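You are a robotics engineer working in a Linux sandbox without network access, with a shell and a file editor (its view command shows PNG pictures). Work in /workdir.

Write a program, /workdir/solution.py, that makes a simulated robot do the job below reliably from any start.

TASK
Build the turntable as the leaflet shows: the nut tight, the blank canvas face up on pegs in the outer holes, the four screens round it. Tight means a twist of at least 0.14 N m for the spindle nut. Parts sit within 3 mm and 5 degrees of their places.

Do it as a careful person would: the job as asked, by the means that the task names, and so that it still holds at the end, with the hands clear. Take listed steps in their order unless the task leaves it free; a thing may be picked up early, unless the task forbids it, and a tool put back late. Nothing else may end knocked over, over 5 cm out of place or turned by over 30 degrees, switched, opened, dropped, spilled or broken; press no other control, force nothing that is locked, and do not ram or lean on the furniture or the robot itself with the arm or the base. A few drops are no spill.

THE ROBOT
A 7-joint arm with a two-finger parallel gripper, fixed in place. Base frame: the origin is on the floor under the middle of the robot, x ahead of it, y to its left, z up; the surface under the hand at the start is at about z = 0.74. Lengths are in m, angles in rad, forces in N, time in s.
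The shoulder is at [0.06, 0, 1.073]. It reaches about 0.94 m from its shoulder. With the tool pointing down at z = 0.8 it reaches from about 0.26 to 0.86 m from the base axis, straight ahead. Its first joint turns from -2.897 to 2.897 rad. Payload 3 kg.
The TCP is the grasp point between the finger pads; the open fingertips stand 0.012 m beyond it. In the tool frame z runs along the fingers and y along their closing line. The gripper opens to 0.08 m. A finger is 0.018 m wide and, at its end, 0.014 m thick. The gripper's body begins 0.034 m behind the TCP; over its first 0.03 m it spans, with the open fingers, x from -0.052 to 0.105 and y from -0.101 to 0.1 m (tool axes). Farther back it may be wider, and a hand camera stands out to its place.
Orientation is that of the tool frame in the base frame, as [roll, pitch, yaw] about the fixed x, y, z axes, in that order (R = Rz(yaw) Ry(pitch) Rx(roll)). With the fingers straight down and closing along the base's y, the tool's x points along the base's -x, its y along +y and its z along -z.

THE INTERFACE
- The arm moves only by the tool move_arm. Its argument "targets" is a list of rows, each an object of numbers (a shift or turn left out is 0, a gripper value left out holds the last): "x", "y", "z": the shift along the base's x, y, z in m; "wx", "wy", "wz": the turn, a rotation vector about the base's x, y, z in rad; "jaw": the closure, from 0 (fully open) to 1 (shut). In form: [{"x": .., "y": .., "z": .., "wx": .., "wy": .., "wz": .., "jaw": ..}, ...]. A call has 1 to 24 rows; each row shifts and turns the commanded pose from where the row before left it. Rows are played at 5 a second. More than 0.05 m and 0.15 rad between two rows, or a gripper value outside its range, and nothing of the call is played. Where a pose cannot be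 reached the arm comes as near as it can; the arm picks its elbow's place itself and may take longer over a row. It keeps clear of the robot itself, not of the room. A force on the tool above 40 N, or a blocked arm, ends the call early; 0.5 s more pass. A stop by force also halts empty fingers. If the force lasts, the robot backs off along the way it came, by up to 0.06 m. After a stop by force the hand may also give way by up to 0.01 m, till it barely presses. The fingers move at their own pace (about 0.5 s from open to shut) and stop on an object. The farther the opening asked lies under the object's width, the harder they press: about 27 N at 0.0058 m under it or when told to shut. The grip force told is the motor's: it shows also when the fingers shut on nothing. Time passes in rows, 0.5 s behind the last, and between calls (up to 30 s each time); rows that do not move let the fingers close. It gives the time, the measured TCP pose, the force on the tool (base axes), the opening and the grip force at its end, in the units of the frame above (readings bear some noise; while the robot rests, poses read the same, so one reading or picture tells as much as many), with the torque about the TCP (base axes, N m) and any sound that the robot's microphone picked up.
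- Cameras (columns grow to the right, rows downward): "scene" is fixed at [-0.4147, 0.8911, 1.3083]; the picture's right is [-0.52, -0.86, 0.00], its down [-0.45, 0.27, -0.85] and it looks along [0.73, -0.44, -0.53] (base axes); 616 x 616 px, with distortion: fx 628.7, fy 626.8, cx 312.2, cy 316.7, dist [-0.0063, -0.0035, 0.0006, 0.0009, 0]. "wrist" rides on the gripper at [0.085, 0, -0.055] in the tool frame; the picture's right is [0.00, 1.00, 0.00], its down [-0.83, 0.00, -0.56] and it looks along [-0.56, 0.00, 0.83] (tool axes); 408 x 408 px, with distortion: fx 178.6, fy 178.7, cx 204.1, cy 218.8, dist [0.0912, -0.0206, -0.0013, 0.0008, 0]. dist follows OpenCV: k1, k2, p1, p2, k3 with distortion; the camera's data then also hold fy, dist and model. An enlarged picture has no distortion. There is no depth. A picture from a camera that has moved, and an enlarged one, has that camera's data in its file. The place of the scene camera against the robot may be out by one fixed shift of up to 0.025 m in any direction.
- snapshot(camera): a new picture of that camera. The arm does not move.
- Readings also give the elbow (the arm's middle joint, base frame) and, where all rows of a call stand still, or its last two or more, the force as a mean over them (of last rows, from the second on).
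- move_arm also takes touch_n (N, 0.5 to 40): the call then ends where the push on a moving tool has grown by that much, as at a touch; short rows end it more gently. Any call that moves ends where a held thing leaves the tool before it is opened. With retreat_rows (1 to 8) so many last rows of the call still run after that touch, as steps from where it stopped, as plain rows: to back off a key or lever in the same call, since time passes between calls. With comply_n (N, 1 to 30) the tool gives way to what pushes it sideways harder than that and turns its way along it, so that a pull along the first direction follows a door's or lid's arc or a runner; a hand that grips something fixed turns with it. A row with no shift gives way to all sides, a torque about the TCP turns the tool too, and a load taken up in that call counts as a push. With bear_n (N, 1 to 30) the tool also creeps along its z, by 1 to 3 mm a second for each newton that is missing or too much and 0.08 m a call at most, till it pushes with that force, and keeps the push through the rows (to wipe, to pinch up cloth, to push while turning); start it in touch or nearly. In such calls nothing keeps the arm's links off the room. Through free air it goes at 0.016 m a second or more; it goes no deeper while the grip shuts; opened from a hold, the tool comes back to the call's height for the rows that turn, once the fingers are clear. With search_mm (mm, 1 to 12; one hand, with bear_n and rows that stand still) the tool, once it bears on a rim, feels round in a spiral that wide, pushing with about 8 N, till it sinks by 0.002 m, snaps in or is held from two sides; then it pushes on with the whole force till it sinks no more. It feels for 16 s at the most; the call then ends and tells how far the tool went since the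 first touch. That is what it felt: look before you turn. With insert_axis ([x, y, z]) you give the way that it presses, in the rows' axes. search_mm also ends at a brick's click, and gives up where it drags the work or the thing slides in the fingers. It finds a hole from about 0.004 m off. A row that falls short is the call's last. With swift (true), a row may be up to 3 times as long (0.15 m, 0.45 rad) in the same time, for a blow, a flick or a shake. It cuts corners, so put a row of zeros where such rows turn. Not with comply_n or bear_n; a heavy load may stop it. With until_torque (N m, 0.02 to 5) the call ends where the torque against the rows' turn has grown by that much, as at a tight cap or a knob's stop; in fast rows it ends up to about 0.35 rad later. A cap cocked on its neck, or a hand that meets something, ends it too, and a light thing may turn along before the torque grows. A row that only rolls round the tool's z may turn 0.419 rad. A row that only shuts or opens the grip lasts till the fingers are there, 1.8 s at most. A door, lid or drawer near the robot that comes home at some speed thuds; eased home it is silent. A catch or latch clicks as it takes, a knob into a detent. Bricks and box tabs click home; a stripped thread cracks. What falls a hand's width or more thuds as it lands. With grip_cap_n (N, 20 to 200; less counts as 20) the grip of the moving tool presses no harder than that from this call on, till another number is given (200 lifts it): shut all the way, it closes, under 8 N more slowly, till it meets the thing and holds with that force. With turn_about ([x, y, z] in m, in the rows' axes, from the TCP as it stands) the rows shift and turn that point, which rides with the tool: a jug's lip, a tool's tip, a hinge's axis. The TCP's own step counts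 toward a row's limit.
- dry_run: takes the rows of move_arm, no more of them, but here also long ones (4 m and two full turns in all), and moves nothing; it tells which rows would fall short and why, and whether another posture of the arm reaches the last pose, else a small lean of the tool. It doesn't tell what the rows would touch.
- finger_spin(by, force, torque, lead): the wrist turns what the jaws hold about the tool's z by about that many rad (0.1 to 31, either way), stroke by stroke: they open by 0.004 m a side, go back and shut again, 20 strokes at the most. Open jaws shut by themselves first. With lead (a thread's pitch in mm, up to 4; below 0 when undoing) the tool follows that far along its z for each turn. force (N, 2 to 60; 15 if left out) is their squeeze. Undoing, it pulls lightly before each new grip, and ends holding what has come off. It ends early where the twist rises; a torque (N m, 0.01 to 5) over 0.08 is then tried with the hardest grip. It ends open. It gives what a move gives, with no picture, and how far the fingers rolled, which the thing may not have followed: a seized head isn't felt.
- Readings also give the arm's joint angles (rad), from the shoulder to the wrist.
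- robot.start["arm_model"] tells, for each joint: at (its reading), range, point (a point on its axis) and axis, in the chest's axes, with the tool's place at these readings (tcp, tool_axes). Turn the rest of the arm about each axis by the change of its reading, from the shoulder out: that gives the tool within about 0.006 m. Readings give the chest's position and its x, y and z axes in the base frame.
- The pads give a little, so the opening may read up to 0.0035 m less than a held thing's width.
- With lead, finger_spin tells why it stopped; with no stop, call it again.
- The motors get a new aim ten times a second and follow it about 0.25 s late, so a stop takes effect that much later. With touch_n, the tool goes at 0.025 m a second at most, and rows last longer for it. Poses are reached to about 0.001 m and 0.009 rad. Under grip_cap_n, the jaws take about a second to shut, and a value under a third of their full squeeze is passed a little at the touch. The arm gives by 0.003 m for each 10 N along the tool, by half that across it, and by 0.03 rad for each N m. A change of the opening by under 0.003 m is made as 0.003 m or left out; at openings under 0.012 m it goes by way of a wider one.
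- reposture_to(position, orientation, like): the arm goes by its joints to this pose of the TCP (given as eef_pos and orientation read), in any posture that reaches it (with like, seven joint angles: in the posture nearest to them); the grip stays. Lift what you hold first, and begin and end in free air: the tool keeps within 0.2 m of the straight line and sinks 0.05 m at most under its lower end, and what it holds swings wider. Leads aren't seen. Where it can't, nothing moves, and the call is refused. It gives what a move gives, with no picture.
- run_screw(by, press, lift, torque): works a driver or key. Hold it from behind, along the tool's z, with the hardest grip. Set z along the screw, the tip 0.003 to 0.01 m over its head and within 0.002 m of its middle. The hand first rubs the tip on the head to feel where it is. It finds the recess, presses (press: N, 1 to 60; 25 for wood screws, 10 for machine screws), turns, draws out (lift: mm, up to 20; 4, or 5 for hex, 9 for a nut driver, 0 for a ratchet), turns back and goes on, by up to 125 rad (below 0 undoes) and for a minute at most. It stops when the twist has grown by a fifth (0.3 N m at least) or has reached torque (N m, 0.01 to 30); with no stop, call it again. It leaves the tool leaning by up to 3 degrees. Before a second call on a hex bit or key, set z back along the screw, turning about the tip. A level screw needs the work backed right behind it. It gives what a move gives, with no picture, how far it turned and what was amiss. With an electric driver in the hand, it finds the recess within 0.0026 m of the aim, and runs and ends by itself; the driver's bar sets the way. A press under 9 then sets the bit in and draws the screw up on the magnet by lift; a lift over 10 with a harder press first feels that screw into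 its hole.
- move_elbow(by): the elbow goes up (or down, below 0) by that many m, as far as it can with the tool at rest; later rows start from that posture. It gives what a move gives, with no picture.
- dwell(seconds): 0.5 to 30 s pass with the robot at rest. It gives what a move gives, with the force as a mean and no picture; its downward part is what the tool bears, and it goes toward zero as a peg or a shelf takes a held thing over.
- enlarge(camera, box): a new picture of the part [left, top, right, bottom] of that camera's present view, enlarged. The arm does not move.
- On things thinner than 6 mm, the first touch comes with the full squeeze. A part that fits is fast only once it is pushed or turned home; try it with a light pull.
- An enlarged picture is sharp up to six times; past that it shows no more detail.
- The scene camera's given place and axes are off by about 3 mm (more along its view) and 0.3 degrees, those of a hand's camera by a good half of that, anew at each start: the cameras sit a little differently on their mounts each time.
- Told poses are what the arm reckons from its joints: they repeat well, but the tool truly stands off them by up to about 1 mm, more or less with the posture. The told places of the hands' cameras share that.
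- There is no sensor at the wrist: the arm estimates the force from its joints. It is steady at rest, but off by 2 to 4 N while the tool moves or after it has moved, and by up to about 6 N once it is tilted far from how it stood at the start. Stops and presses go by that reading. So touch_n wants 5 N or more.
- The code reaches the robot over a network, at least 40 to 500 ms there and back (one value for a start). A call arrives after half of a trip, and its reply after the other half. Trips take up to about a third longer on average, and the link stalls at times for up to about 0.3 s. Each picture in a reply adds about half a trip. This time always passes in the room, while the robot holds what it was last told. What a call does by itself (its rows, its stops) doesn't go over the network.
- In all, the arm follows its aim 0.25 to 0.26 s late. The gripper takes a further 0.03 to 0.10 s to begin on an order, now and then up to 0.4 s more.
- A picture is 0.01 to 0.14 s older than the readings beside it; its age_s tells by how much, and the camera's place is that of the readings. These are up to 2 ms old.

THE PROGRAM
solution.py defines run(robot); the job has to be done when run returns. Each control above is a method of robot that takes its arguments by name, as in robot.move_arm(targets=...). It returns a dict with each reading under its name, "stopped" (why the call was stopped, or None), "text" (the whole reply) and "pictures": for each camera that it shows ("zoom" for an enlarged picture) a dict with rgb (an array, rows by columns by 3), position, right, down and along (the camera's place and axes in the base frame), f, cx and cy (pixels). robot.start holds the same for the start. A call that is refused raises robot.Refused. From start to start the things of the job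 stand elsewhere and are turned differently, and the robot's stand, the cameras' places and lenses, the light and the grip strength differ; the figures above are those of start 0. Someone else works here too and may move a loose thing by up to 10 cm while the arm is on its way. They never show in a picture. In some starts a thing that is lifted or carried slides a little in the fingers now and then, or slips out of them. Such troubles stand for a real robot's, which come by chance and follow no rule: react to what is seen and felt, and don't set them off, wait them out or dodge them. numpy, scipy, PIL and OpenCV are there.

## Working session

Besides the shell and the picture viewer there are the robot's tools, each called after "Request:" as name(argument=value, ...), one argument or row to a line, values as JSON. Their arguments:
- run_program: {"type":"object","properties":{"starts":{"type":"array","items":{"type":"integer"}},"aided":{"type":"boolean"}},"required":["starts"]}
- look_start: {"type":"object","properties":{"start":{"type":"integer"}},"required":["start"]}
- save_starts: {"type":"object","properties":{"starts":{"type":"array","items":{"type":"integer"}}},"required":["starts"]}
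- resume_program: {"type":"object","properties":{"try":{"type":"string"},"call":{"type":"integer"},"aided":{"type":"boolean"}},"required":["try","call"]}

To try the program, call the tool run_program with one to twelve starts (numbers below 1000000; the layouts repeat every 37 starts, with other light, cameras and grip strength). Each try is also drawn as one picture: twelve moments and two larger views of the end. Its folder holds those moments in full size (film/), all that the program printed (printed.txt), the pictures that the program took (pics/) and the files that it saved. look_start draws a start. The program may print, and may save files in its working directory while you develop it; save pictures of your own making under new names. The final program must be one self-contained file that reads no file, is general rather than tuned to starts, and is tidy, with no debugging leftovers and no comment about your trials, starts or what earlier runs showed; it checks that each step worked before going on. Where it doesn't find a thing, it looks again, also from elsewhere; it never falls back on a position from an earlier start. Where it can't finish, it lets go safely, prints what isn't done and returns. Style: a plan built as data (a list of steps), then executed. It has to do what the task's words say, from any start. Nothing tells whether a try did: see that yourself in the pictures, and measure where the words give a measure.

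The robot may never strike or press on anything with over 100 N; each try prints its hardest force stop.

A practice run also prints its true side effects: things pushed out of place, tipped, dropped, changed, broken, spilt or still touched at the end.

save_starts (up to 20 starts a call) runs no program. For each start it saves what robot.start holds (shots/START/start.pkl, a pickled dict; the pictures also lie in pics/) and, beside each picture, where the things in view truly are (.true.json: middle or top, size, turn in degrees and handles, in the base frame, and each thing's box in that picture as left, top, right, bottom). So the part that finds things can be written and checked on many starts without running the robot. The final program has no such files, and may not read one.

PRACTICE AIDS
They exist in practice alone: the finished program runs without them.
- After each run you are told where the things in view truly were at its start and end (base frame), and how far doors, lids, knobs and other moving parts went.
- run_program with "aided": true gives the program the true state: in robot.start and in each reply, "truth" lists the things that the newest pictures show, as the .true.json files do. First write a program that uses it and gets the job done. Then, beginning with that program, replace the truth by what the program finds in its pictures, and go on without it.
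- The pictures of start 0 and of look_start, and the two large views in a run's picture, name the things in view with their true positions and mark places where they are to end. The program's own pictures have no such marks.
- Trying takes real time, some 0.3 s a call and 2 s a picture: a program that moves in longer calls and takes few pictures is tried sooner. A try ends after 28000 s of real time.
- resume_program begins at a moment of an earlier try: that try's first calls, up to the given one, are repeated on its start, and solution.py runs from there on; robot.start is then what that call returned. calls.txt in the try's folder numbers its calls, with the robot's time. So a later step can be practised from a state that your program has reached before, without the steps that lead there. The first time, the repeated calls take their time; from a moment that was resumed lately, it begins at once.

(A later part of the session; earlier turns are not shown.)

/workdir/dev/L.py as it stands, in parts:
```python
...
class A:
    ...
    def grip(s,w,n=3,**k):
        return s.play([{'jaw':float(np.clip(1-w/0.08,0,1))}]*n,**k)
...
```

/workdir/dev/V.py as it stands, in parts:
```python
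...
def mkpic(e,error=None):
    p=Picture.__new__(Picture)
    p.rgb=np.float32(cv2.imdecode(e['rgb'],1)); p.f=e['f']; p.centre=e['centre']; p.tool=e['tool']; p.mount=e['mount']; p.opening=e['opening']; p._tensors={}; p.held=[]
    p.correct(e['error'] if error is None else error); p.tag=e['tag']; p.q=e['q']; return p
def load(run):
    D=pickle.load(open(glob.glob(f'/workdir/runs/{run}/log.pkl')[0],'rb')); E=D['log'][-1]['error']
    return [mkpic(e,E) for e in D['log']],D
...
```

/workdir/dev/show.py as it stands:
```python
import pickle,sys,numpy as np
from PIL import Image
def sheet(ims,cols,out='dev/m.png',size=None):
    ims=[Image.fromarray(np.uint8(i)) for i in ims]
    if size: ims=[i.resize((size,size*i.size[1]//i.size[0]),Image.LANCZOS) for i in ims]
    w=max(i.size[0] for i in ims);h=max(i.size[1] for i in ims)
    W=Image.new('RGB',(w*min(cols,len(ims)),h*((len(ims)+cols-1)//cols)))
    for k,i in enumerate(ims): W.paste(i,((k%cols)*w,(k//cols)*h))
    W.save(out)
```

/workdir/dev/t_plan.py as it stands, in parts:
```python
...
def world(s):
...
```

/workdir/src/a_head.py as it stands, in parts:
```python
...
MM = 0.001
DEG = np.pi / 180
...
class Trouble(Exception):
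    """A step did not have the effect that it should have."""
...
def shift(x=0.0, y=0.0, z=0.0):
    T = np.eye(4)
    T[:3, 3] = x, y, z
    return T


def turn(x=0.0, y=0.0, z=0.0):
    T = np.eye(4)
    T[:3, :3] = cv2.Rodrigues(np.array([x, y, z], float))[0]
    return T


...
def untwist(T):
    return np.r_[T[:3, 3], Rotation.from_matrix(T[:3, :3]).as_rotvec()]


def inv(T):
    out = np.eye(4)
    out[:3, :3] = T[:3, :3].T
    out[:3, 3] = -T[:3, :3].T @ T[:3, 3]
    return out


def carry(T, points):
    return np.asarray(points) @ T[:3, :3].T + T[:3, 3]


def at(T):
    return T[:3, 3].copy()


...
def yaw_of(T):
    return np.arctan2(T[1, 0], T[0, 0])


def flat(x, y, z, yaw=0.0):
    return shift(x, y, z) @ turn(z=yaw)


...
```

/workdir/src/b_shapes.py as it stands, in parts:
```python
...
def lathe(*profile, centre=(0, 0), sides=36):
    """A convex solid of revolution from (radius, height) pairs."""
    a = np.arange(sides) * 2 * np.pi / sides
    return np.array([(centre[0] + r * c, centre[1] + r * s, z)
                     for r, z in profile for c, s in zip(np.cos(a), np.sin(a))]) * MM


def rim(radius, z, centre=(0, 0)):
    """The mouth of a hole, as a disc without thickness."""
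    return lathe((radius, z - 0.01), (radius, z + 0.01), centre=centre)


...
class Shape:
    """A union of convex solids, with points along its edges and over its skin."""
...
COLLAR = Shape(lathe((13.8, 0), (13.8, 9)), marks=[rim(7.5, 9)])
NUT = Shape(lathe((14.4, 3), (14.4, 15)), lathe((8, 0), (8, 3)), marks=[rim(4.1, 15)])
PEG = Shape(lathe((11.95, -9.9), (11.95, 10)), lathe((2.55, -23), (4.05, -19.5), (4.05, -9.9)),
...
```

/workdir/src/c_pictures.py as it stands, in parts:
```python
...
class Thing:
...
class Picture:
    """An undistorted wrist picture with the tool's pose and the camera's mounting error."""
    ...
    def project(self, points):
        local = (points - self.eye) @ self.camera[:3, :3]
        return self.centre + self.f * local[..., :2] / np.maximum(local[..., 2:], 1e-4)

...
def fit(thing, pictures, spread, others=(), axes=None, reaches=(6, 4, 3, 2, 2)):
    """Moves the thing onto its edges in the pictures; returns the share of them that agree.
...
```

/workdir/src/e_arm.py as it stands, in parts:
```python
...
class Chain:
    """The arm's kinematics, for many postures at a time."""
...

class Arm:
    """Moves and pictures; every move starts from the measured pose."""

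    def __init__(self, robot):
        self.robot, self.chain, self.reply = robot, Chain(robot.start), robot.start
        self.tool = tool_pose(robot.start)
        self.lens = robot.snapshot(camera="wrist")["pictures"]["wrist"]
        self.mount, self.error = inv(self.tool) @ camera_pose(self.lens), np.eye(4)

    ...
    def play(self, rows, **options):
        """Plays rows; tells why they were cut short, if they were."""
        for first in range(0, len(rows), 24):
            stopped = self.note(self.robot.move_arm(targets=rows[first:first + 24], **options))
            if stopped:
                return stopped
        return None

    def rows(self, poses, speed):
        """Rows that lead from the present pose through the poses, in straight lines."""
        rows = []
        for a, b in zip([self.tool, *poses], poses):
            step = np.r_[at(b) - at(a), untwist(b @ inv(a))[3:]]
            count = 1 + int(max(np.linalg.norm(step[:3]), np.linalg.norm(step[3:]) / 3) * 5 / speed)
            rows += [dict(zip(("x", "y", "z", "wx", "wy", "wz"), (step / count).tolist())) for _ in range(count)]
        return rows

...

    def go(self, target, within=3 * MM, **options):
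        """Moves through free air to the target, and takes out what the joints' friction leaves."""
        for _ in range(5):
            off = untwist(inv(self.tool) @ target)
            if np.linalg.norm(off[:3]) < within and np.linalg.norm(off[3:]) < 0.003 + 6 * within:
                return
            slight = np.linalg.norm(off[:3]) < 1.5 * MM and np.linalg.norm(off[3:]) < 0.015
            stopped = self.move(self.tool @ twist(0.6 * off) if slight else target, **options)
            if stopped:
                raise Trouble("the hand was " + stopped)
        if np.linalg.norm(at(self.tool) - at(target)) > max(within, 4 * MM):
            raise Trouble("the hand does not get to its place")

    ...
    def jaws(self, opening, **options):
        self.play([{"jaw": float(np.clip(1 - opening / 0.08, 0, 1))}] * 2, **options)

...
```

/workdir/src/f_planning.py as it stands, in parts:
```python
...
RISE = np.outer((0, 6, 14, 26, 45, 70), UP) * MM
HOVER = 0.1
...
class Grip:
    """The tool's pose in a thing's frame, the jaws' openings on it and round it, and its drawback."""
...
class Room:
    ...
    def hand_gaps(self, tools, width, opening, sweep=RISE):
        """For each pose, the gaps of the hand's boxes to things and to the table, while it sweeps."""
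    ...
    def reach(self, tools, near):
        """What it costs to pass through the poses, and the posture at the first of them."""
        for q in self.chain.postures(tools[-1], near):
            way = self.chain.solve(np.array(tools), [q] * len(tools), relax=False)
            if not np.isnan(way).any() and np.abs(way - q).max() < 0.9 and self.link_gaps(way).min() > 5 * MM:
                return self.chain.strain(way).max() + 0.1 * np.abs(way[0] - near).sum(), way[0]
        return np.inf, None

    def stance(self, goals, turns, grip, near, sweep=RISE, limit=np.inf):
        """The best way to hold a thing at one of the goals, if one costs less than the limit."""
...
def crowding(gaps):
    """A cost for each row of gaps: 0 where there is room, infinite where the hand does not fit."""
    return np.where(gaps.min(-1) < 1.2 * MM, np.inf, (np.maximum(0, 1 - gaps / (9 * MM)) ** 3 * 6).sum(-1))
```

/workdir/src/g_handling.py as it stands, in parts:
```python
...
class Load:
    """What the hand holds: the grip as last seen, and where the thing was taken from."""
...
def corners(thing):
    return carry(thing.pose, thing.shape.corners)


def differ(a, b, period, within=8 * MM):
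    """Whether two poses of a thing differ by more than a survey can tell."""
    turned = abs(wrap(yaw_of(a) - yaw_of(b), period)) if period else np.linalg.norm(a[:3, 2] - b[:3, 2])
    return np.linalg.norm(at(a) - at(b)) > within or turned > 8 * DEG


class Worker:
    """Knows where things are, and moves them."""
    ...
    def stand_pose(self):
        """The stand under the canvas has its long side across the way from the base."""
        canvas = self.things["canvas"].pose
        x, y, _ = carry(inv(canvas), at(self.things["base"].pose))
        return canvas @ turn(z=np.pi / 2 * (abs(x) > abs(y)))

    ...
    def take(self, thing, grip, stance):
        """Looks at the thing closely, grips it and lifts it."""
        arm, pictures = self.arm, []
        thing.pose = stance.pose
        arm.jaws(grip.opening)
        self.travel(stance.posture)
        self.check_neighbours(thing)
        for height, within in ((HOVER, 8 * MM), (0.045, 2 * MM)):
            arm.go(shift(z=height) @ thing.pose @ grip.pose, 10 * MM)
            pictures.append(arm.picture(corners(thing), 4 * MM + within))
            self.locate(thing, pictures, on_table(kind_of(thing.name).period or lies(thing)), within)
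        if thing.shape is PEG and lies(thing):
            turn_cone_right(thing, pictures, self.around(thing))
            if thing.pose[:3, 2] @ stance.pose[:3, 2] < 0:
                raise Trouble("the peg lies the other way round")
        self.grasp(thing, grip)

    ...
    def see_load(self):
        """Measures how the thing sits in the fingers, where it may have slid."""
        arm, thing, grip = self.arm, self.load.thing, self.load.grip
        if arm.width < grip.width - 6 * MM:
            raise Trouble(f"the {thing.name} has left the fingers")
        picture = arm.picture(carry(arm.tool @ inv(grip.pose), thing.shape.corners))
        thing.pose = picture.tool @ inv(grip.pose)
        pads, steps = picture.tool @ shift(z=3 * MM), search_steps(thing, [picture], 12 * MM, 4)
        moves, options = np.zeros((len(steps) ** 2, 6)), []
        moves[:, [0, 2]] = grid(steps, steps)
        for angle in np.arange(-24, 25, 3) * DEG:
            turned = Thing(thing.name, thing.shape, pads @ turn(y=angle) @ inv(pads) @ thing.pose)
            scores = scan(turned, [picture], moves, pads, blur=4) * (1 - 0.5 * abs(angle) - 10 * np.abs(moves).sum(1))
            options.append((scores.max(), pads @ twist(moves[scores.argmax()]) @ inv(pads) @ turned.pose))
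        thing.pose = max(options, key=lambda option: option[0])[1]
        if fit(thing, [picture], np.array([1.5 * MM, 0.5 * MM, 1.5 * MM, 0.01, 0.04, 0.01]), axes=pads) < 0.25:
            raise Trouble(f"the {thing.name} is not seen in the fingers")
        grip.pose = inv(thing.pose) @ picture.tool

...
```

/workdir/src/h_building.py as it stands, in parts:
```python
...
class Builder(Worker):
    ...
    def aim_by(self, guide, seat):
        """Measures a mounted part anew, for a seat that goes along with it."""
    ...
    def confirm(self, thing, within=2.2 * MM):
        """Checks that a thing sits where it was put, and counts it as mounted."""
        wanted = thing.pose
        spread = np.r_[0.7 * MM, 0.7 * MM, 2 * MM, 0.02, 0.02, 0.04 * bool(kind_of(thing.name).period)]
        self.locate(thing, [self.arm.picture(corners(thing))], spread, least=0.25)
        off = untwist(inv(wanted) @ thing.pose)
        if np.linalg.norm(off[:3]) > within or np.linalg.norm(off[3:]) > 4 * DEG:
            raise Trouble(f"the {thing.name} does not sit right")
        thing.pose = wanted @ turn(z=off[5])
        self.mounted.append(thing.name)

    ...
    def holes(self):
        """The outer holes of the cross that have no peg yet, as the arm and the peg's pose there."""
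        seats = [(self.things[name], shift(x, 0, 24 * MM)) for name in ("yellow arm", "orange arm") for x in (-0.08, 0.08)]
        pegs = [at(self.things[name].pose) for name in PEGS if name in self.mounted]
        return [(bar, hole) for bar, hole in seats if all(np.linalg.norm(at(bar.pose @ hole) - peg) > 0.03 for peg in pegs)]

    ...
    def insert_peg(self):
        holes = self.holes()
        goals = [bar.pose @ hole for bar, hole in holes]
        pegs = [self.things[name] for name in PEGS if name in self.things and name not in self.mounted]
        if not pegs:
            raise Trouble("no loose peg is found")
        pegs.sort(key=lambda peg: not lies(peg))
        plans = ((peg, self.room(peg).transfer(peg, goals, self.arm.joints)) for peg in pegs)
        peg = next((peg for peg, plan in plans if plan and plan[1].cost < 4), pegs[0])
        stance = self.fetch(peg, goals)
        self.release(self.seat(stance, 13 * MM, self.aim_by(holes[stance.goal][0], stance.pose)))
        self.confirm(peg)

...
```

View /workdir/dev/m.png

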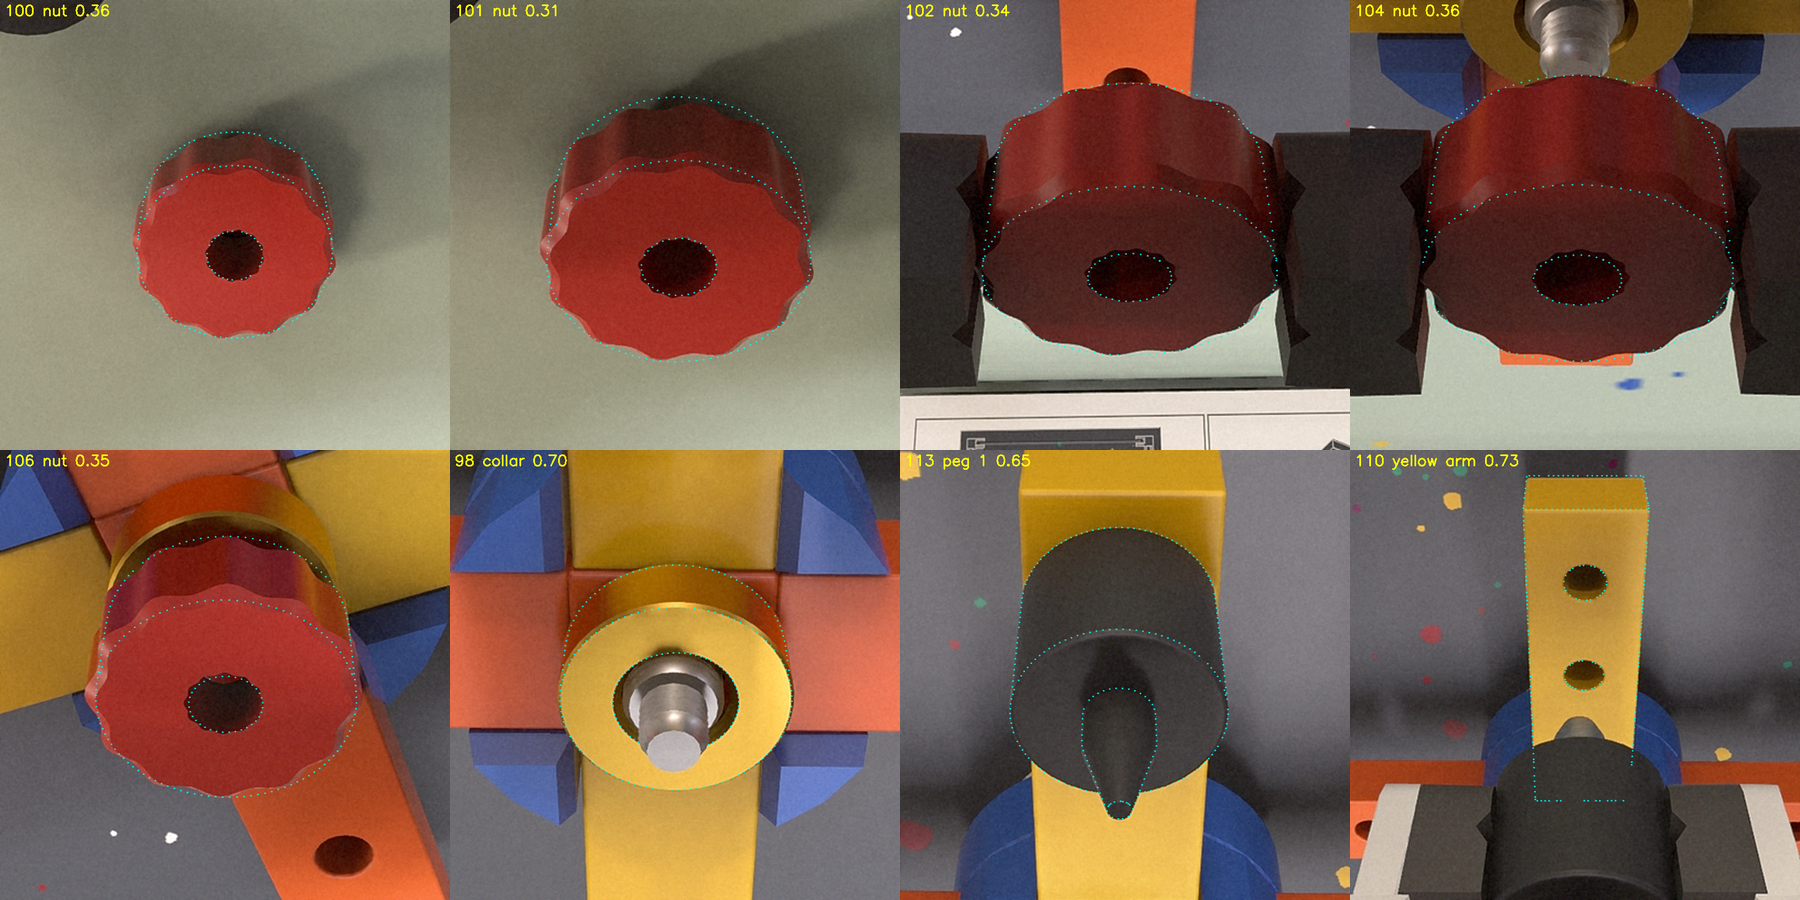

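```bash
cd /workdir && cat > /tmp/n.py <<'E'
exec(open('dev/V.py').read())
D=pickle.load(open('runs/018_start20/log.pkl','rb')); ims=[]
f=[f for f in D['fits'] if f['name']=='nut' and f['who']=='take'][-1]; P=f['pose']
g=[f for f in D['fits'] if f['name']=='nut' and f['who']=='see_load'][0]
for n,T in ((101,P),(102,g['ref'])):
    p=mkpic(D['log'][n]); im=cv2.resize(np.uint8(255*(p.rgb/255)**.6),None,fx=2.2,fy=2.2,interpolation=cv2.INTER_CUBIC)
    a=np.linspace(0,2*np.pi,90)
    for r,z,c in ((15,14.3,(0,255,255)),(13.4,15,(255,255,0)),(15,4,(0,255,0)),(4.1,15,(255,255,255))):
        for u in (p.project(carry(T,np.c_[r*np.cos(a),r*np.sin(a),0*a+z]*MM))+.5)*2.2-.5: cv2.circle(im,tuple(np.int32(u*16)),16,c,-1,cv2.LINE_AA,4)
    ims.append(im)
sheet(ims,2)
E
python /tmp/n.py
```

```text
(no output)
```

View /workdir/dev/m.png

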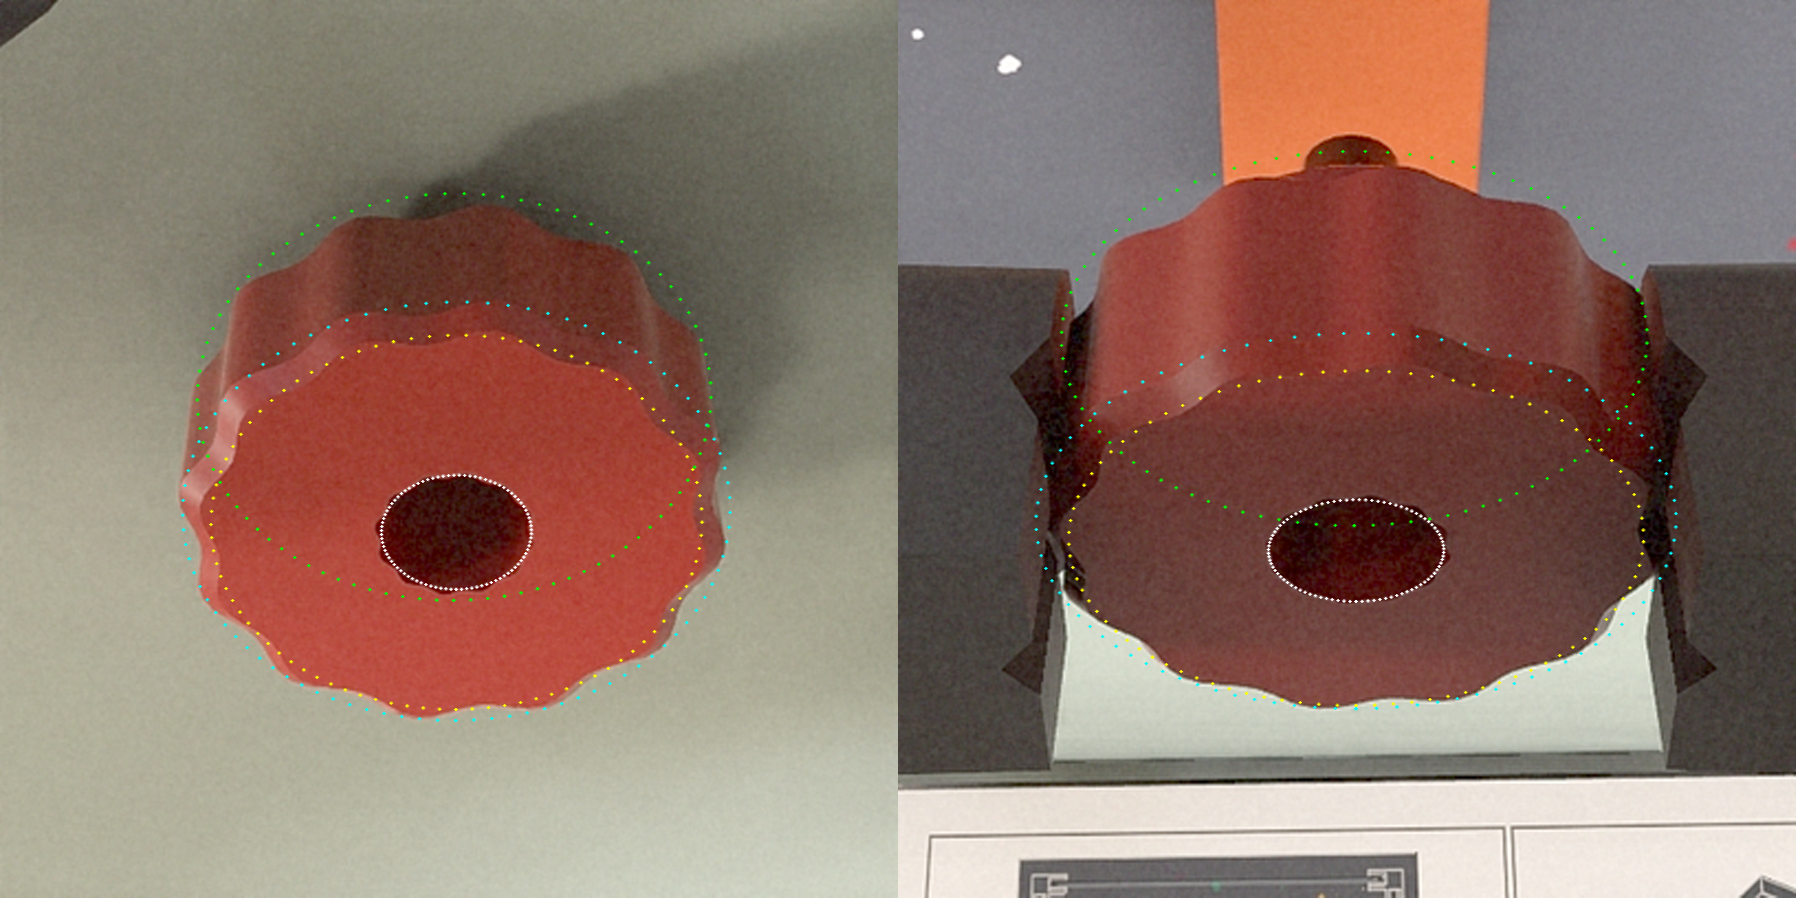

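```bash
cd /workdir && cat > /tmp/n.py <<'E'
exec(open('dev/V.py').read())
def down(p,k):
    n=int(408/k); pad=(408-n)//2
    q=Picture.__new__(Picture); q.__dict__.update(p.__dict__); q._tensors={}
    q.rgb=cv2.resize(p.rgb,(n,n),interpolation=cv2.INTER_AREA); s=n/408; q.f=p.f*s; q.centre=(p.centre+.5)*s-.5; return q
class A: pass
for prof in ([(14.45,4.6),(14.45,14),(13.5,15)],[(14.5,4.6),(14.5,14.2)],[(13.5,3.5),(14.5,4.6),(14.5,14),(13.5,15)]):
  S=Shape(lathe(*prof), lathe((8, 0), (8, 4)), marks=[rim(4.15, 15)])
  for k in (1,2,3):
    out=[]
    for run in ('018_start20','018_start17'):
        D=pickle.load(open(f'runs/{run}/log.pkl','rb'))
        G=[f for f in D['fits'] if f['name']=='nut' and f['who']=='see_load']
        g0=inv(G[0]['ref'])@mkpic(D['log'][G[0]['pics'][0]]).tool
        for g in G:
            p=down(mkpic(D['log'][g['pics'][0]]),k); w=Worker.__new__(Worker); w.arm=A(); w.arm.width=.029; w.arm.tool=p.tool; w.arm.picture=lambda *a:p
            t=Thing('nut',S,np.eye(4)); w.load=Load(t,Grip(g0.copy(),.029,.04),None)
            try: w.see_load(); d=untwist(w.load.grip.pose.__array__()@np.eye(4)) if 0 else untwist(inv(w.load.grip.pose)@g0)
            except Trouble: d=np.full(6,np.nan)
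            sh=fit(Thing('nut',S,t.pose),[p],np.zeros(6),reaches=(2,))
            out.append(f'{(at(inv(w.load.grip.pose))-at(inv(g0))).round(4)*1e3} {d[4]/DEG:.1f} {sh:.2f}')
    print(len(prof),k,' | '.join(out))
E
python /tmp/n.py
```

```text
3 1 [ 1.1  0.  -0.7] 0.2 0.39 | [ 0.1  0.1 -0.1] -0.7 0.38 | [ 1.5  0.  -1.2] -0.2 0.39 | [ 1.5  0.1 -1.1] -0.0 0.39
3 2 [ 0.   0.  -0.1] -0.7 0.54 | [ 0.   0.1 -0. ] -0.5 0.54 | [ 1.5 -0.  -1.1] -0.0 0.53 | [ 1.5  0.1 -1.1] -0.3 0.54
3 3 [-1.1  0.1  0.5] -1.4 0.67 | [0.1 0.  0. ] -0.2 0.63 | [ 0.5 -0.  -0.5] -0.5 0.67 | [ 1.4  0.  -1.1] 0.0 0.66
2 1 [-0.5  0.1  0.1] -1.8 0.40 | [-0.9  0.1  0.3] -1.7 0.41 | [-0.1  0.  -0.4] -1.7 0.44 | [ 0.2  0.  -0.5] -1.6 0.42
2 2 [-0.5  0.   0.2] -1.3 0.61 | [-0.1  0.1  0. ] -0.7 0.61 | [ 0.9  0.  -0.9] -0.8 0.59 | [ 0.8  0.  -0.8] -0.7 0.59
2 3 [-0.7  0.   0.3] -1.4 0.69 | [-2.2  0.1  1.2] -2.5 0.66 | [-0.2  0.1 -0.2] -1.3 0.68 | [-0.9  0.1  0.1] -2.4 0.71
4 1 [ 0.9  0.  -0.5] 0.1 0.39 | [-0.2  0.1  0.1] -0.5 0.35 | [ 1.2  0.1 -1. ] -0.3 0.39 | [ 1.2  0.1 -0.9] -0.1 0.38
4 2 [-0.4  0.   0.2] -0.9 0.56 | [ 0.   0.1 -0. ] -0.5 0.53 | [ 1.4  0.  -1.1] -0.0 0.53 | [ 1.   0.  -0.9] -0.3 0.54
4 3 [-0.5  0.   0.3] -0.9 0.66 | [ 0.1  0.1 -0. ] -0.3 0.64 | [-0.3  0.  -0.2] -1.5 0.66 | [-0.2  0.1 -0.2] -1.5 0.66
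```

```bash
cd /workdir && python - <<'E'
def sub(f,a,b,n=1):
    s=open(f).read(); assert s.count(a)>=1,(f,a); open(f,'w').write(s.replace(a,b) if n==0 else s.replace(a,b,n))
sub('src/b_shapes.py','NUT = Shape(lathe((14.4, 3), (14.4, 15)), lathe((8, 0), (8, 3)), marks=[rim(4.1, 15)])','NUT = Shape(lathe((14.5, 4.6), (14.5, 14.2)), lathe((8, 0), (8, 4.6)), marks=[rim(4.15, 15)])')
sub('src/g_handling.py','''def differ(a, b''','''def extent(thing):
    """What a picture of a thing takes in; that of the nut is kept too coarse to show its lobes."""
    return carry(thing.pose, thing.shape.corners * (1 + (thing.shape is NUT) * np.array([1, 1, 0])))


def differ(a, b''')
sub('src/g_handling.py','arm.picture(corners(thing), 4 * MM + within)','arm.picture(extent(thing), 4 * MM + within)')
sub('src/g_handling.py','''        picture = arm.picture(carry(arm.tool @ inv(grip.pose), thing.shape.corners))
''','''        thing.pose = arm.tool @ inv(grip.pose)
        picture = arm.picture(extent(thing))
''')
sub('src/h_building.py','[self.arm.picture(corners(thing))]','[self.arm.picture(extent(thing))]')
sub('src/h_building.py','self.aim_by(holes[stance.goal][0], stance.pose)))','self.aim_by(holes[stance.goal][0], stance.pose), 1.5 * MM))')
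sub('src/e_arm.py','''    def go(self, target''','''    def follow(self, way, **options):
        """Moves through (pose, opening) pairs that lie close together, with the jaws in step."""
        poses = [self.tool, *[pose for pose, _ in way]]
        rows = [{**row(a, b), "jaw": closure(opening)} for a, (b, opening) in zip(poses, way)]
        stopped = self.play([*rows, {}], **options)
        if stopped:
            raise Trouble("the hand was " + stopped)

    def go(self, target''')
sub('src/e_arm.py','''            step = np.r_[at(b) - at(a), untwist(b @ inv(a))[3:]]
            count = 1 + int(max(np.linalg.norm(step[:3]), np.linalg.norm(step[3:]) / 3) * 5 / speed)
            rows += [dict(zip(("x", "y", "z", "wx", "wy", "wz"), (step / count).tolist())) for _ in range(count)]
''','''            length = max(np.linalg.norm(at(b) - at(a)), np.linalg.norm(untwist(b @ inv(a))[3:]) / 3)
            count = 1 + int(length * 5 / speed)
            rows += [row(a, b, 1 / count)] * count
''')
sub('src/e_arm.py','''class Arm:''','''def row(a, b, share=1.0):
    """The row that leads a share of the way from pose a to pose b."""
    step = share * np.r_[at(b) - at(a), untwist(b @ inv(a))[3:]]
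    return dict(zip(("x", "y", "z", "wx", "wy", "wz"), step.tolist()))


def closure(opening):
    return float(np.clip(1 - opening / 0.08, 0, 1))


class Arm:''')
sub('src/e_arm.py','{"jaw": float(np.clip(1 - opening / 0.08, 0, 1))}','{"jaw": closure(opening)}')
E
cat > src/i_canvas.py <<'E'


# ---------------------------------------------------------------- the canvas

CANVAS_THICK = 17 * MM
STAND_EDGE = shift(65 * MM)


def side_grip(side, camera):
    """The tool in the canvas's frame: from -x, beside the stand or a peg, the camera toward y * camera."""
    T = shift(-63 * MM, side * 49 * MM, CANVAS_THICK / 2)
    T[:3, :3] = np.transpose([(0, camera, 0), (0, 0, camera), (1, 0, 0)])
    return T


def peg_line(grip):
    """The line on which a tipped canvas touches the two pegs that are farthest from the hand."""
    return turn(z=-np.sign(grip[1, 3]) * np.pi / 4) @ shift(60.5 * MM)


def tipped(rest, hinge, share=1.0):
    return rest @ hinge @ turn(y=share * 19 * DEG) @ inv(hinge)


def tipping(rest, hinge, grip, count=18):
    """The hand's poses and openings from beside a level canvas to a flat grip on the tipped one.

    The gripper's body is too wide for a level grip so near the table. So the hand comes in steeply,
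    and flattens as its lower pad raises the canvas's edge.
    """
    below = -np.sign(grip[2, 1])

    def hand(share, drop=0.0, slack=2.5 * MM):
        pitch = (1 - share) * 45 * DEG
        opening = (CANVAS_THICK + 18 * MM * np.sin(pitch) + slack) / np.cos(pitch)
        heel = tipped(rest, hinge, share) @ grip @ shift(0, below * CANVAS_THICK / 2, -6 * MM)
        return shift(z=-drop) @ heel @ turn(x=-below * pitch) @ shift(0, -below * opening / 2, 6 * MM), opening

    under, wide = hand(0, 4 * MM, 12 * MM)
    outside = shift(*-0.06 * rest[:3, 0]) @ under
    return [(outside, wide), (under, wide), hand(0, 2 * MM, 7 * MM), *map(hand, np.linspace(0, 1, count))]


class CanvasLayer(Builder):
    """Takes the canvas from its stand to the pegs."""

    def way_cost(self, room, rest, hinge, grip, near):
        """What a tipping way costs, and the postures above its two ends."""
        way = tipping(rest, hinge, grip, 4)
        tools = [tool for tool, _ in way]
        gaps = np.min([room.hand_gaps([tool], opening, opening, RISE[:1])[0] for tool, opening in way], axis=0)
        if np.isinf(crowding(gaps)):
            return np.inf, None
        cost, posture = room.reach([shift(z=HOVER) @ tools[0], *tools, shift(z=HOVER) @ tools[-1]], near)
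        return crowding(gaps) + cost, posture

    def plan_canvas(self):
        """The best of the ways to take the canvas: its cost, pose, grip, posture and quarter turns to the cross."""
        room, plans = self.room(self.things["canvas"]), []
        for side, camera in itertools.product((-1, 1), repeat=2):
            grip = side_grip(side, camera)
            puts = [self.way_cost(room, self.canvas_seat(k), peg_line(grip), grip, self.arm.joints)[0] for k in range(4)]
            for rest in (self.stand_pose() @ turn(z=k * np.pi) for k in range(2)):
                cost, posture = self.way_cost(room, rest, STAND_EDGE, grip, self.arm.joints)
                plans.append((cost + min(puts) + 4 * (camera != side), rest, grip, posture, np.argmin(puts)))
        return min(plans, key=lambda plan: plan[0])

    def canvas_seat(self, quarters):
        return self.things["yellow arm"].pose @ flat(0, 0, 34 * MM, quarters * np.pi / 2)
E
cat > /tmp/tc.py <<'E'
exec(open('dev/t_plan.py').read().split("if __name__")[0])
class A: pass
for s in map(int,sys.argv[1:]):
    st,W=world(s); B=W['base'].pose; w=CanvasLayer.__new__(CanvasLayer); w.arm=A(); w.arm.chain=Chain(st); w.arm.joints=np.array(st['joint angles']); w.load=None; w.things=W
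    for n,T in [('slide ring',shift(z=.014)),('hub',shift(z=.026)),('yellow arm',shift(z=.04)),('orange arm',flat(0,0,.04,np.pi/2)),('collar',shift(z=.054)),('nut',shift(z=.064))]+[(f'peg {k+1}',turn(z=k*np.pi/2)@shift(.08,0,.064)) for k in range(4)]: W[n].pose=B@T
    t0=time.time(); cost,rest,grip,q,k=w.plan_canvas(); room=w.room(W['canvas'])
    c2,q2=w.way_cost(room,w.canvas_seat(k),peg_line(grip),grip,q if q is not None else w.arm.joints)
    print(s,f'{time.time()-t0:.1f}s cost {cost:.1f} put {c2:.1f} yaw {yaw_of(rest)/DEG:.0f} -> {yaw_of(w.canvas_seat(k))/DEG:.0f} side {np.sign(grip[1,3])} cam {grip[1,0]}',None if q is None else q.round(1),None if q2 is None else q2.round(1))
E
OMP_NUM_THREADS=1 python /tmp/tc.py $(seq 0 36)
```

```text
0 0.4s cost 6.2 put 0.7 yaw 45 -> 134 side -1.0 cam 1.0 [ 1.4  0.1  0.   2.5 -1.8  0.5 -2.3] [ 0.7  0.4 -0.1  1.9  0.9  1.2 -0.7]
1 0.5s cost 3.2 put 1.6 yaw 45 -> 45 side -1.0 cam -1.0 [ 1.5  0.2  0.1  2.3 -1.6  0.6  0.7] [ 1.2 -0.2 -0.1  2.7 -2.3  0.3  0.9]
2 0.4s cost 6.7 put 0.8 yaw 45 -> 134 side -1.0 cam 1.0 [ 1.3  0.2 -0.1  2.3 -2.   0.3 -2.4] [ 0.6  0.6 -0.2  1.6  0.9  1.3 -0.7]
3 0.5s cost 2.1 put 0.7 yaw 45 -> -42 side -1.0 cam -1.0 [ 1.4  0.2  0.1  2.4 -1.7  0.5  0.7] [ 1.3  0.4  0.1  1.9 -0.7  1.4  1. ]
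4 0.5s cost 2.3 put 0.4 yaw 0 -> -88 side -1.0 cam -1.0 [ 0.6  0.2 -0.   2.4 -1.8  0.4  0.8] [ 0.5  0.4  0.1  1.9 -0.7  1.3  0.9]
5 0.4s cost 6.2 put 0.7 yaw 45 -> 135 side -1.0 cam 1.0 [ 1.4  0.1  0.   2.5 -1.8  0.5 -2.3] [ 0.6  0.4 -0.1  2.   0.9  1.2 -0.8]
6 0.4s cost 6.4 put 0.7 yaw 45 -> 135 side -1.0 cam 1.0 [ 1.3  0.1 -0.   2.5 -2.   0.4 -2.3] [ 0.6  0.4 -0.2  2.   0.9  1.2 -0.8]
7 0.5s cost 2.1 put 0.4 yaw 45 -> -44 side -1.0 cam -1.0 [ 1.4  0.1  0.   2.5 -1.8  0.5  0.8] [ 1.3  0.3  0.1  2.2 -0.7  1.3  1. ]
8 0.4s cost 6.1 put 0.7 yaw 45 -> 137 side -1.0 cam 1.0 [ 1.4  0.1  0.   2.5 -1.8  0.5 -2.3] [ 0.7  0.3 -0.1  2.1  0.9  1.2 -0.8]
9 0.5s cost 3.7 put 2.1 yaw 0 -> -2 side -1.0 cam -1.0 [ 0.9  0.1  0.   2.6 -1.6  0.6  0.8] [ 0.3 -0.3 -0.1  2.8 -2.4  0.3  1. ]
10 0.5s cost 3.4 put 1.8 yaw 45 -> 44 side -1.0 cam -1.0 [ 1.5  0.2  0.1  2.4 -1.7  0.5  0.7] [ 1.  -0.  -0.1  2.5 -2.4  0.2  1. ]
11 0.5s cost 3.3 put 1.8 yaw 45 -> 48 side -1.0 cam -1.0 [ 1.5  0.2  0.1  2.3 -1.6  0.6  0.7] [ 1.2 -0.1 -0.1  2.7 -2.4  0.2  1. ]
12 0.5s cost 3.2 put 1.5 yaw 45 -> 45 side -1.0 cam -1.0 [ 1.5  0.2  0.1  2.3 -1.6  0.6  0.7] [ 1.1 -0.1 -0.1  2.7 -2.3  0.3  0.9]
13 0.5s cost 3.1 put 1.2 yaw 45 -> -140 side -1.0 cam -1.0 [ 1.5 -0.   0.1  2.6 -1.8  0.5  0.8] [ 1.5  0.8 -0.7  1.5  0.5  1.9  1.6]
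14 0.5s cost 2.9 put 1.4 yaw 45 -> 45 side -1.0 cam -1.0 [ 1.5  0.2  0.1  2.3 -1.6  0.6  0.7] [ 1.2 -0.1 -0.1  2.6 -2.2  0.3  0.9]
15 0.5s cost 3.2 put 1.6 yaw 45 -> -43 side -1.0 cam -1.0 [ 1.4  0.3  0.   2.2 -1.7  0.4  0.6] [ 1.2  0.7  0.2  1.5 -0.7  1.5  0.8]
16 0.5s cost 2.6 put 0.4 yaw 45 -> -47 side -1.0 cam -1.0 [ 1.3  0.   0.   2.6 -2.   0.4  0.9] [ 1.2  0.2  0.1  2.2 -0.7  1.3  1. ]
17 0.5s cost 6.1 put 0.6 yaw 45 -> 135 side -1.0 cam 1.0 [ 1.5 -0.   0.1  2.6 -1.8  0.5 -2.3] [ 0.6  0.2 -0.   2.2  0.9  1.1 -0.8]
18 0.4s cost 3.1 put 1.5 yaw 45 -> 44 side -1.0 cam -1.0 [ 1.5  0.2  0.1  2.3 -1.6  0.6  0.7] [ 1.2 -0.2 -0.1  2.8 -2.2  0.3  0.9]
19 0.5s cost 1.9 put 0.4 yaw 45 -> -41 side -1.0 cam -1.0 [ 1.5  0.1  0.1  2.5 -1.7  0.6  0.8] [ 1.5  0.2  0.1  2.2 -0.6  1.3  1.1]
20 0.5s cost 2.6 put 1.3 yaw 45 -> -135 side -1.0 cam -1.0 [ 1.5  0.1  0.1  2.5 -1.7  0.6  0.8] [ 1.4  0.8 -0.6  1.3  0.5  1.9  1.6]
21 0.4s cost 3.6 put 1.8 yaw 45 -> 43 side -1.0 cam -1.0 [ 1.4  0.2  0.1  2.3 -1.7  0.5  0.7] [ 1.   0.1 -0.   2.4 -2.4  0.2  1. ]
22 0.5s cost 2.1 put 0.4 yaw 45 -> -41 side -1.0 cam -1.0 [ 1.4  0.1  0.   2.5 -1.8  0.5  0.8] [ 1.3  0.3  0.1  2.  -0.7  1.3  0.9]
23 0.4s cost 2.9 put 1.5 yaw 0 -> 0 side -1.0 cam -1.0 [ 0.9  0.2 -0.   2.3 -1.6  0.6  0.7] [ 0.4 -0.2 -0.1  2.7 -2.2  0.3  0.9]
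24 0.5s cost 1.6 put 0.4 yaw 180 -> 91 side 1.0 cam 1.0 [ 0.3  0.8  0.   1.3  0.2  1.8 -1.3] [-0.5  0.1 -0.   2.4  0.7  1.2 -1. ]
25 0.4s cost 3.1 put 1.5 yaw 45 -> 45 side -1.0 cam -1.0 [ 1.5  0.2  0.1  2.3 -1.6  0.6  0.7] [ 1.1 -0.1 -0.1  2.7 -2.3  0.3  0.9]
26 0.4s cost 6.4 put 0.7 yaw 45 -> 135 side -1.0 cam 1.0 [ 1.4  0.2 -0.   2.4 -1.9  0.4 -2.4] [ 0.7  0.5 -0.1  1.8  0.9  1.2 -0.7]
27 0.4s cost 6.5 put 0.7 yaw 45 -> 135 side -1.0 cam 1.0 [ 1.3  0.   0.   2.6 -2.   0.4 -2.3] [ 0.6  0.4 -0.1  2.   0.8  1.2 -0.8]
28 0.4s cost 6.2 put 0.6 yaw 45 -> 138 side -1.0 cam 1.0 [ 1.4  0.2  0.   2.3 -1.7  0.5 -2.5] [ 0.8  0.4 -0.1  2.   0.9  1.2 -0.7]
29 0.5s cost 2.2 put 0.8 yaw 45 -> -46 side -1.0 cam -1.0 [ 1.4  0.2  0.1  2.4 -1.7  0.5  0.7] [ 1.4  0.3  0.1  2.1 -0.6  1.4  1. ]
30 0.4s cost 6.1 put 0.7 yaw 45 -> 137 side -1.0 cam 1.0 [ 1.4  0.2  0.   2.3 -1.7  0.5 -2.5] [ 0.8  0.5 -0.1  1.8  0.9  1.2 -0.7]
31 0.4s cost 2.8 put 0.3 yaw 0 -> -90 side -1.0 cam -1.0 [ 0.3  0.2  0.1  2.4 -2.2  0.3  0.9] [ 0.3  0.3  0.1  2.1 -0.8  1.2  0.8]
32 0.4s cost 6.4 put 0.7 yaw 45 -> 134 side -1.0 cam 1.0 [ 1.3  0.   0.   2.6 -2.   0.4 -2.3] [ 0.6  0.5 -0.1  1.8  0.9  1.3 -0.7]
33 0.5s cost 3.6 put 1.8 yaw 45 -> 43 side -1.0 cam -1.0 [ 1.4  0.2  0.1  2.4 -1.7  0.5  0.7] [ 1.1 -0.2 -0.1  2.7 -2.4  0.3  1. ]
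34 0.5s cost 3.9 put 1.8 yaw 45 -> 44 side -1.0 cam -1.0 [ 1.4  0.2  0.1  2.4 -1.7  0.5  0.7] [ 1.1 -0.1 -0.1  2.7 -2.4  0.2  1. ]
35 0.5s cost 4.4 put 2.6 yaw 45 -> 45 side -1.0 cam -1.0 [ 1.5  0.1  0.1  2.5 -1.7  0.6  0.8] [ 1.1 -0.3 -0.1  2.9 -2.5  0.2  1. ]
36 0.5s cost 5.0 put 3.3 yaw 45 -> -48 side -1.0 cam -1.0 [ 1.4  0.1  0.   2.5 -1.9  0.5  0.8] [ 1.3  0.3  0.1  2.1 -0.6  1.4  1. ]
```

```bash
cd /workdir && python - <<'E'
def sub(f,a,b,n=1):
    s=open(f).read(); assert s.count(a)>=1,(f,a); open(f,'w').write(s.replace(a,b) if n==0 else s.replace(a,b,n))
f='src/i_canvas.py'
sub(f,'''def side_grip(side, camera):
    """The tool in the canvas's frame: from -x, beside the stand or a peg, the camera toward y * camera."""''','''def side_grip(side):
    """The tool in the canvas's frame: from -x, off the middle, with the camera looking at that corner."""''')
sub(f,'[(0, camera, 0), (0, 0, camera), (1, 0, 0)]','[(0, side, 0), (0, 0, side), (1, 0, 0)]')
sub(f,'''        for side, camera in itertools.product((-1, 1), repeat=2):
            grip = side_grip(side, camera)
''','''        for grip in map(side_grip, (-1, 1)):
''')
sub(f,' + 4 * (camera != side)','')
E
cat >> /tmp/tc.py <<'E'
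    if cost>5:
        for g in map(side_grip,(-1,1)):
            for kk in range(2):
                rest=w.stand_pose()@turn(z=kk*np.pi); way=tipping(rest,STAND_EDGE,g,4)
                gaps=np.min([room.hand_gaps([tool], o, o, RISE[:1])[0] for tool, o in way], axis=0)
                print('    ',np.sign(g[1,3]),round(yaw_of(rest)/DEG),(gaps*1e3).round(0).clip(-99,99),w.way_cost(room,rest,STAND_EDGE,g,w.arm.joints)[0],[round(w.way_cost(room,w.canvas_seat(k),peg_line(g),g,w.arm.joints)[0],1) for k in range(4)])
E
OMP_NUM_THREADS=1 python /tmp/tc.py 0 2 5 6 8 17 26 27 28 30 32
```

```text
0 0.2s cost inf put inf yaw 45 -> -46 side -1.0 cam -1.0 [ 1.4  0.1  0.   2.5 -1.9  0.5  0.8] None
     -1.0 45 [ 5. 11. 16. 11. 29. 33. 22. 15.] 1.6669018304840892 [inf, np.float64(inf), np.float64(inf), inf]
     -1.0 -135 [ 5. 11. 16. 11. 29.  8.  0.  0.] inf [inf, np.float64(inf), np.float64(inf), inf]
     1.0 45 [ 5. 11. 16. 11. 29.  8.  0.  0.] inf [inf, np.float64(2.1), np.float64(0.3), np.float64(inf)]
     1.0 -135 [ 5. 11. 16. 11. 29. 33. 21. 16.] inf [inf, np.float64(2.1), np.float64(0.3), np.float64(inf)]
2 0.2s cost inf put inf yaw 45 -> -46 side -1.0 cam -1.0 [ 1.1  0.2  0.1  2.3 -2.   0.3  0.8] None
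     -1.0 45 [ 5. 11. 16. 11. 29. 32. 21. 17.] 2.2748948799477935 [inf, np.float64(inf), np.float64(inf), np.float64(inf)]
     -1.0 -135 [ 5. 11. 16. 11. 29.  8.  0.  0.] inf [inf, np.float64(inf), np.float64(inf), np.float64(inf)]
     1.0 45 [ 5. 11. 16. 11. 29.  8.  0.  0.] inf [inf, np.float64(inf), np.float64(0.4), np.float64(inf)]
     1.0 -135 [ 5. 11. 16.  0. 29. 33. 22. 21.] inf [inf, np.float64(inf), np.float64(0.4), np.float64(inf)]
5 0.2s cost inf put inf yaw 45 -> -45 side -1.0 cam -1.0 [ 1.4  0.1  0.   2.5 -1.8  0.5  0.8] None
     -1.0 45 [ 5. 11. 16. 11. 29. 32. 21. 15.] 1.7565010209942846 [inf, np.float64(inf), np.float64(inf), np.float64(inf)]
     -1.0 -135 [ 5. 11. 16. 11. 29.  8.  0.  0.] inf [inf, np.float64(inf), np.float64(inf), np.float64(inf)]
     1.0 45 [ 5. 11. 16. 11. 29.  8.  0.  0.] inf [inf, np.float64(2.4), np.float64(0.3), np.float64(inf)]
     1.0 -135 [ 5. 11. 16. 11. 29. 34. 22. 21.] inf [inf, np.float64(2.4), np.float64(0.3), np.float64(inf)]
6 0.2s cost inf put inf yaw 45 -> -45 side -1.0 cam -1.0 [ 1.2  0.1  0.   2.5 -2.   0.4  0.8] None
     -1.0 45 [ 5. 11. 16. 11. 29. 33. 21. 19.] 1.9505966308320195 [inf, np.float64(inf), np.float64(inf), np.float64(inf)]
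     -1.0 -135 [ 5. 11. 16. 11. 29.  8.  0.  0.] inf [inf, np.float64(inf), np.float64(inf), np.float64(inf)]
     1.0 45 [ 5. 11. 16. 11. 29.  8.  0.  0.] inf [inf, np.float64(inf), np.float64(0.3), np.float64(inf)]
     1.0 -135 [ 5. 11. 16. 11. 29. 35. 24. 16.] inf [inf, np.float64(inf), np.float64(0.3), np.float64(inf)]
8 0.2s cost inf put inf yaw 45 -> -43 side -1.0 cam -1.0 [ 1.4  0.1  0.   2.5 -1.8  0.5  0.8] None
     -1.0 45 [ 5. 11. 16. 11. 29. 34. 24. 15.] 1.7048727175307254 [inf, np.float64(inf), np.float64(inf), np.float64(inf)]
     -1.0 -135 [ 5. 11. 16. 11. 29.  8.  0.  0.] inf [inf, np.float64(inf), np.float64(inf), np.float64(inf)]
     1.0 45 [ 5. 11. 16. 11. 29.  8.  0.  0.] inf [inf, np.float64(2.6), np.float64(0.3), np.float64(inf)]
     1.0 -135 [ 5. 11. 16.  9. 29. 32. 21. 16.] inf [inf, np.float64(2.6), np.float64(0.3), np.float64(inf)]
17 0.2s cost inf put inf yaw 45 -> -45 side -1.0 cam -1.0 [ 1.5 -0.   0.1  2.6 -1.8  0.5  0.8] None
     -1.0 45 [ 5. 11. 16. 11. 29. 32. 21. 16.] 1.6636810818167176 [inf, np.float64(inf), np.float64(inf), np.float64(inf)]
     -1.0 -135 [ 5. 11. 16. 11. 29.  8.  0.  0.] inf [inf, np.float64(inf), np.float64(inf), np.float64(inf)]
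     1.0 45 [ 5. 11. 16. 11. 29.  8.  0.  0.] inf [inf, np.float64(2.7), np.float64(0.4), np.float64(inf)]
     1.0 -135 [ 5. 11. 16. 11. 29. 33. 22. 21.] inf [inf, np.float64(2.7), np.float64(0.4), np.float64(inf)]
26 0.2s cost inf put inf yaw 45 -> -45 side -1.0 cam -1.0 [ 1.3  0.2  0.   2.4 -1.9  0.4  0.7] None
     -1.0 45 [ 5. 11. 16. 11. 29. 32. 21. 15.] 1.7419880052890666 [inf, np.float64(inf), np.float64(inf), np.float64(inf)]
     -1.0 -135 [ 5. 11. 16. 11. 29.  8.  0.  0.] inf [inf, np.float64(inf), np.float64(inf), np.float64(inf)]
     1.0 45 [ 5. 11. 16. 11. 29.  8.  0.  0.] inf [inf, np.float64(inf), np.float64(0.5), np.float64(inf)]
     1.0 -135 [ 5. 11. 16. 11. 29. 34. 23. 20.] inf [inf, np.float64(inf), np.float64(0.5), np.float64(inf)]
27 0.2s cost inf put inf yaw 45 -> -45 side -1.0 cam -1.0 [ 1.3  0.   0.   2.6 -2.   0.4  0.9] None
     -1.0 45 [ 5. 11. 16. 11. 29. 34. 24. 19.] 1.8702677882697176 [inf, np.float64(inf), np.float64(inf), np.float64(inf)]
     -1.0 -135 [ 5. 11. 16. 11. 29.  7.  0.  0.] inf [inf, np.float64(inf), np.float64(inf), np.float64(inf)]
     1.0 45 [ 5. 11. 16. 11. 29.  7.  0.  0.] inf [inf, np.float64(inf), np.float64(0.5), np.float64(inf)]
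     1.0 -135 [ 5. 11. 16. 11. 29. 32. 20. 20.] inf [inf, np.float64(inf), np.float64(0.5), np.float64(inf)]
28 0.2s cost inf put inf yaw 45 -> -42 side -1.0 cam -1.0 [ 1.4  0.2  0.1  2.3 -1.7  0.5  0.7] None
     -1.0 45 [ 5. 11. 16. 11. 29. 33. 21. 15.] 1.6682684990569063 [inf, np.float64(inf), np.float64(inf), np.float64(inf)]
     -1.0 -135 [ 5. 11. 16. 11. 29.  8.  0.  0.] inf [inf, np.float64(inf), np.float64(inf), np.float64(inf)]
     1.0 45 [ 5. 11. 16. 11. 29.  8.  0.  0.] inf [inf, np.float64(2.0), np.float64(0.4), np.float64(inf)]
     1.0 -135 [ 5. 11. 16. 11. 29. 34. 23. 15.] inf [inf, np.float64(2.0), np.float64(0.4), np.float64(inf)]
30 0.2s cost inf put inf yaw 45 -> -43 side -1.0 cam -1.0 [ 1.4  0.2  0.1  2.3 -1.7  0.5  0.7] None
     -1.0 45 [ 5. 11. 16. 11. 29. 34. 21. 13.] 1.5405010012896625 [inf, np.float64(inf), np.float64(inf), np.float64(inf)]
     -1.0 -135 [ 5. 11. 16. 11. 29.  8.  0.  0.] inf [inf, np.float64(inf), np.float64(inf), np.float64(inf)]
     1.0 45 [ 5. 11. 16. 11. 29.  8.  0.  0.] inf [inf, np.float64(2.1), np.float64(0.4), np.float64(inf)]
     1.0 -135 [ 5. 11. 16. 11. 29. 36. 26. 16.] inf [inf, np.float64(2.1), np.float64(0.4), np.float64(inf)]
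32 0.2s cost inf put inf yaw 45 -> -136 side -1.0 cam -1.0 [ 1.3  0.   0.   2.6 -2.   0.4  0.9] None
     -1.0 45 [ 5. 11. 16. 11. 29. 38. 28. 20.] 2.0850136689927616 [inf, inf, np.float64(inf), np.float64(inf)]
     -1.0 -135 [ 5. 11. 16. 11. 29.  7.  0.  0.] inf [inf, inf, np.float64(inf), np.float64(inf)]
     1.0 45 [ 5. 11. 16. 11. 29.  7.  0.  0.] inf [inf, np.float64(2.2), np.float64(inf), np.float64(0.3)]
     1.0 -135 [ 5. 11. 16. 11. 29. 33. 21. 21.] inf [inf, np.float64(2.2), np.float64(inf), np.float64(0.3)]
```

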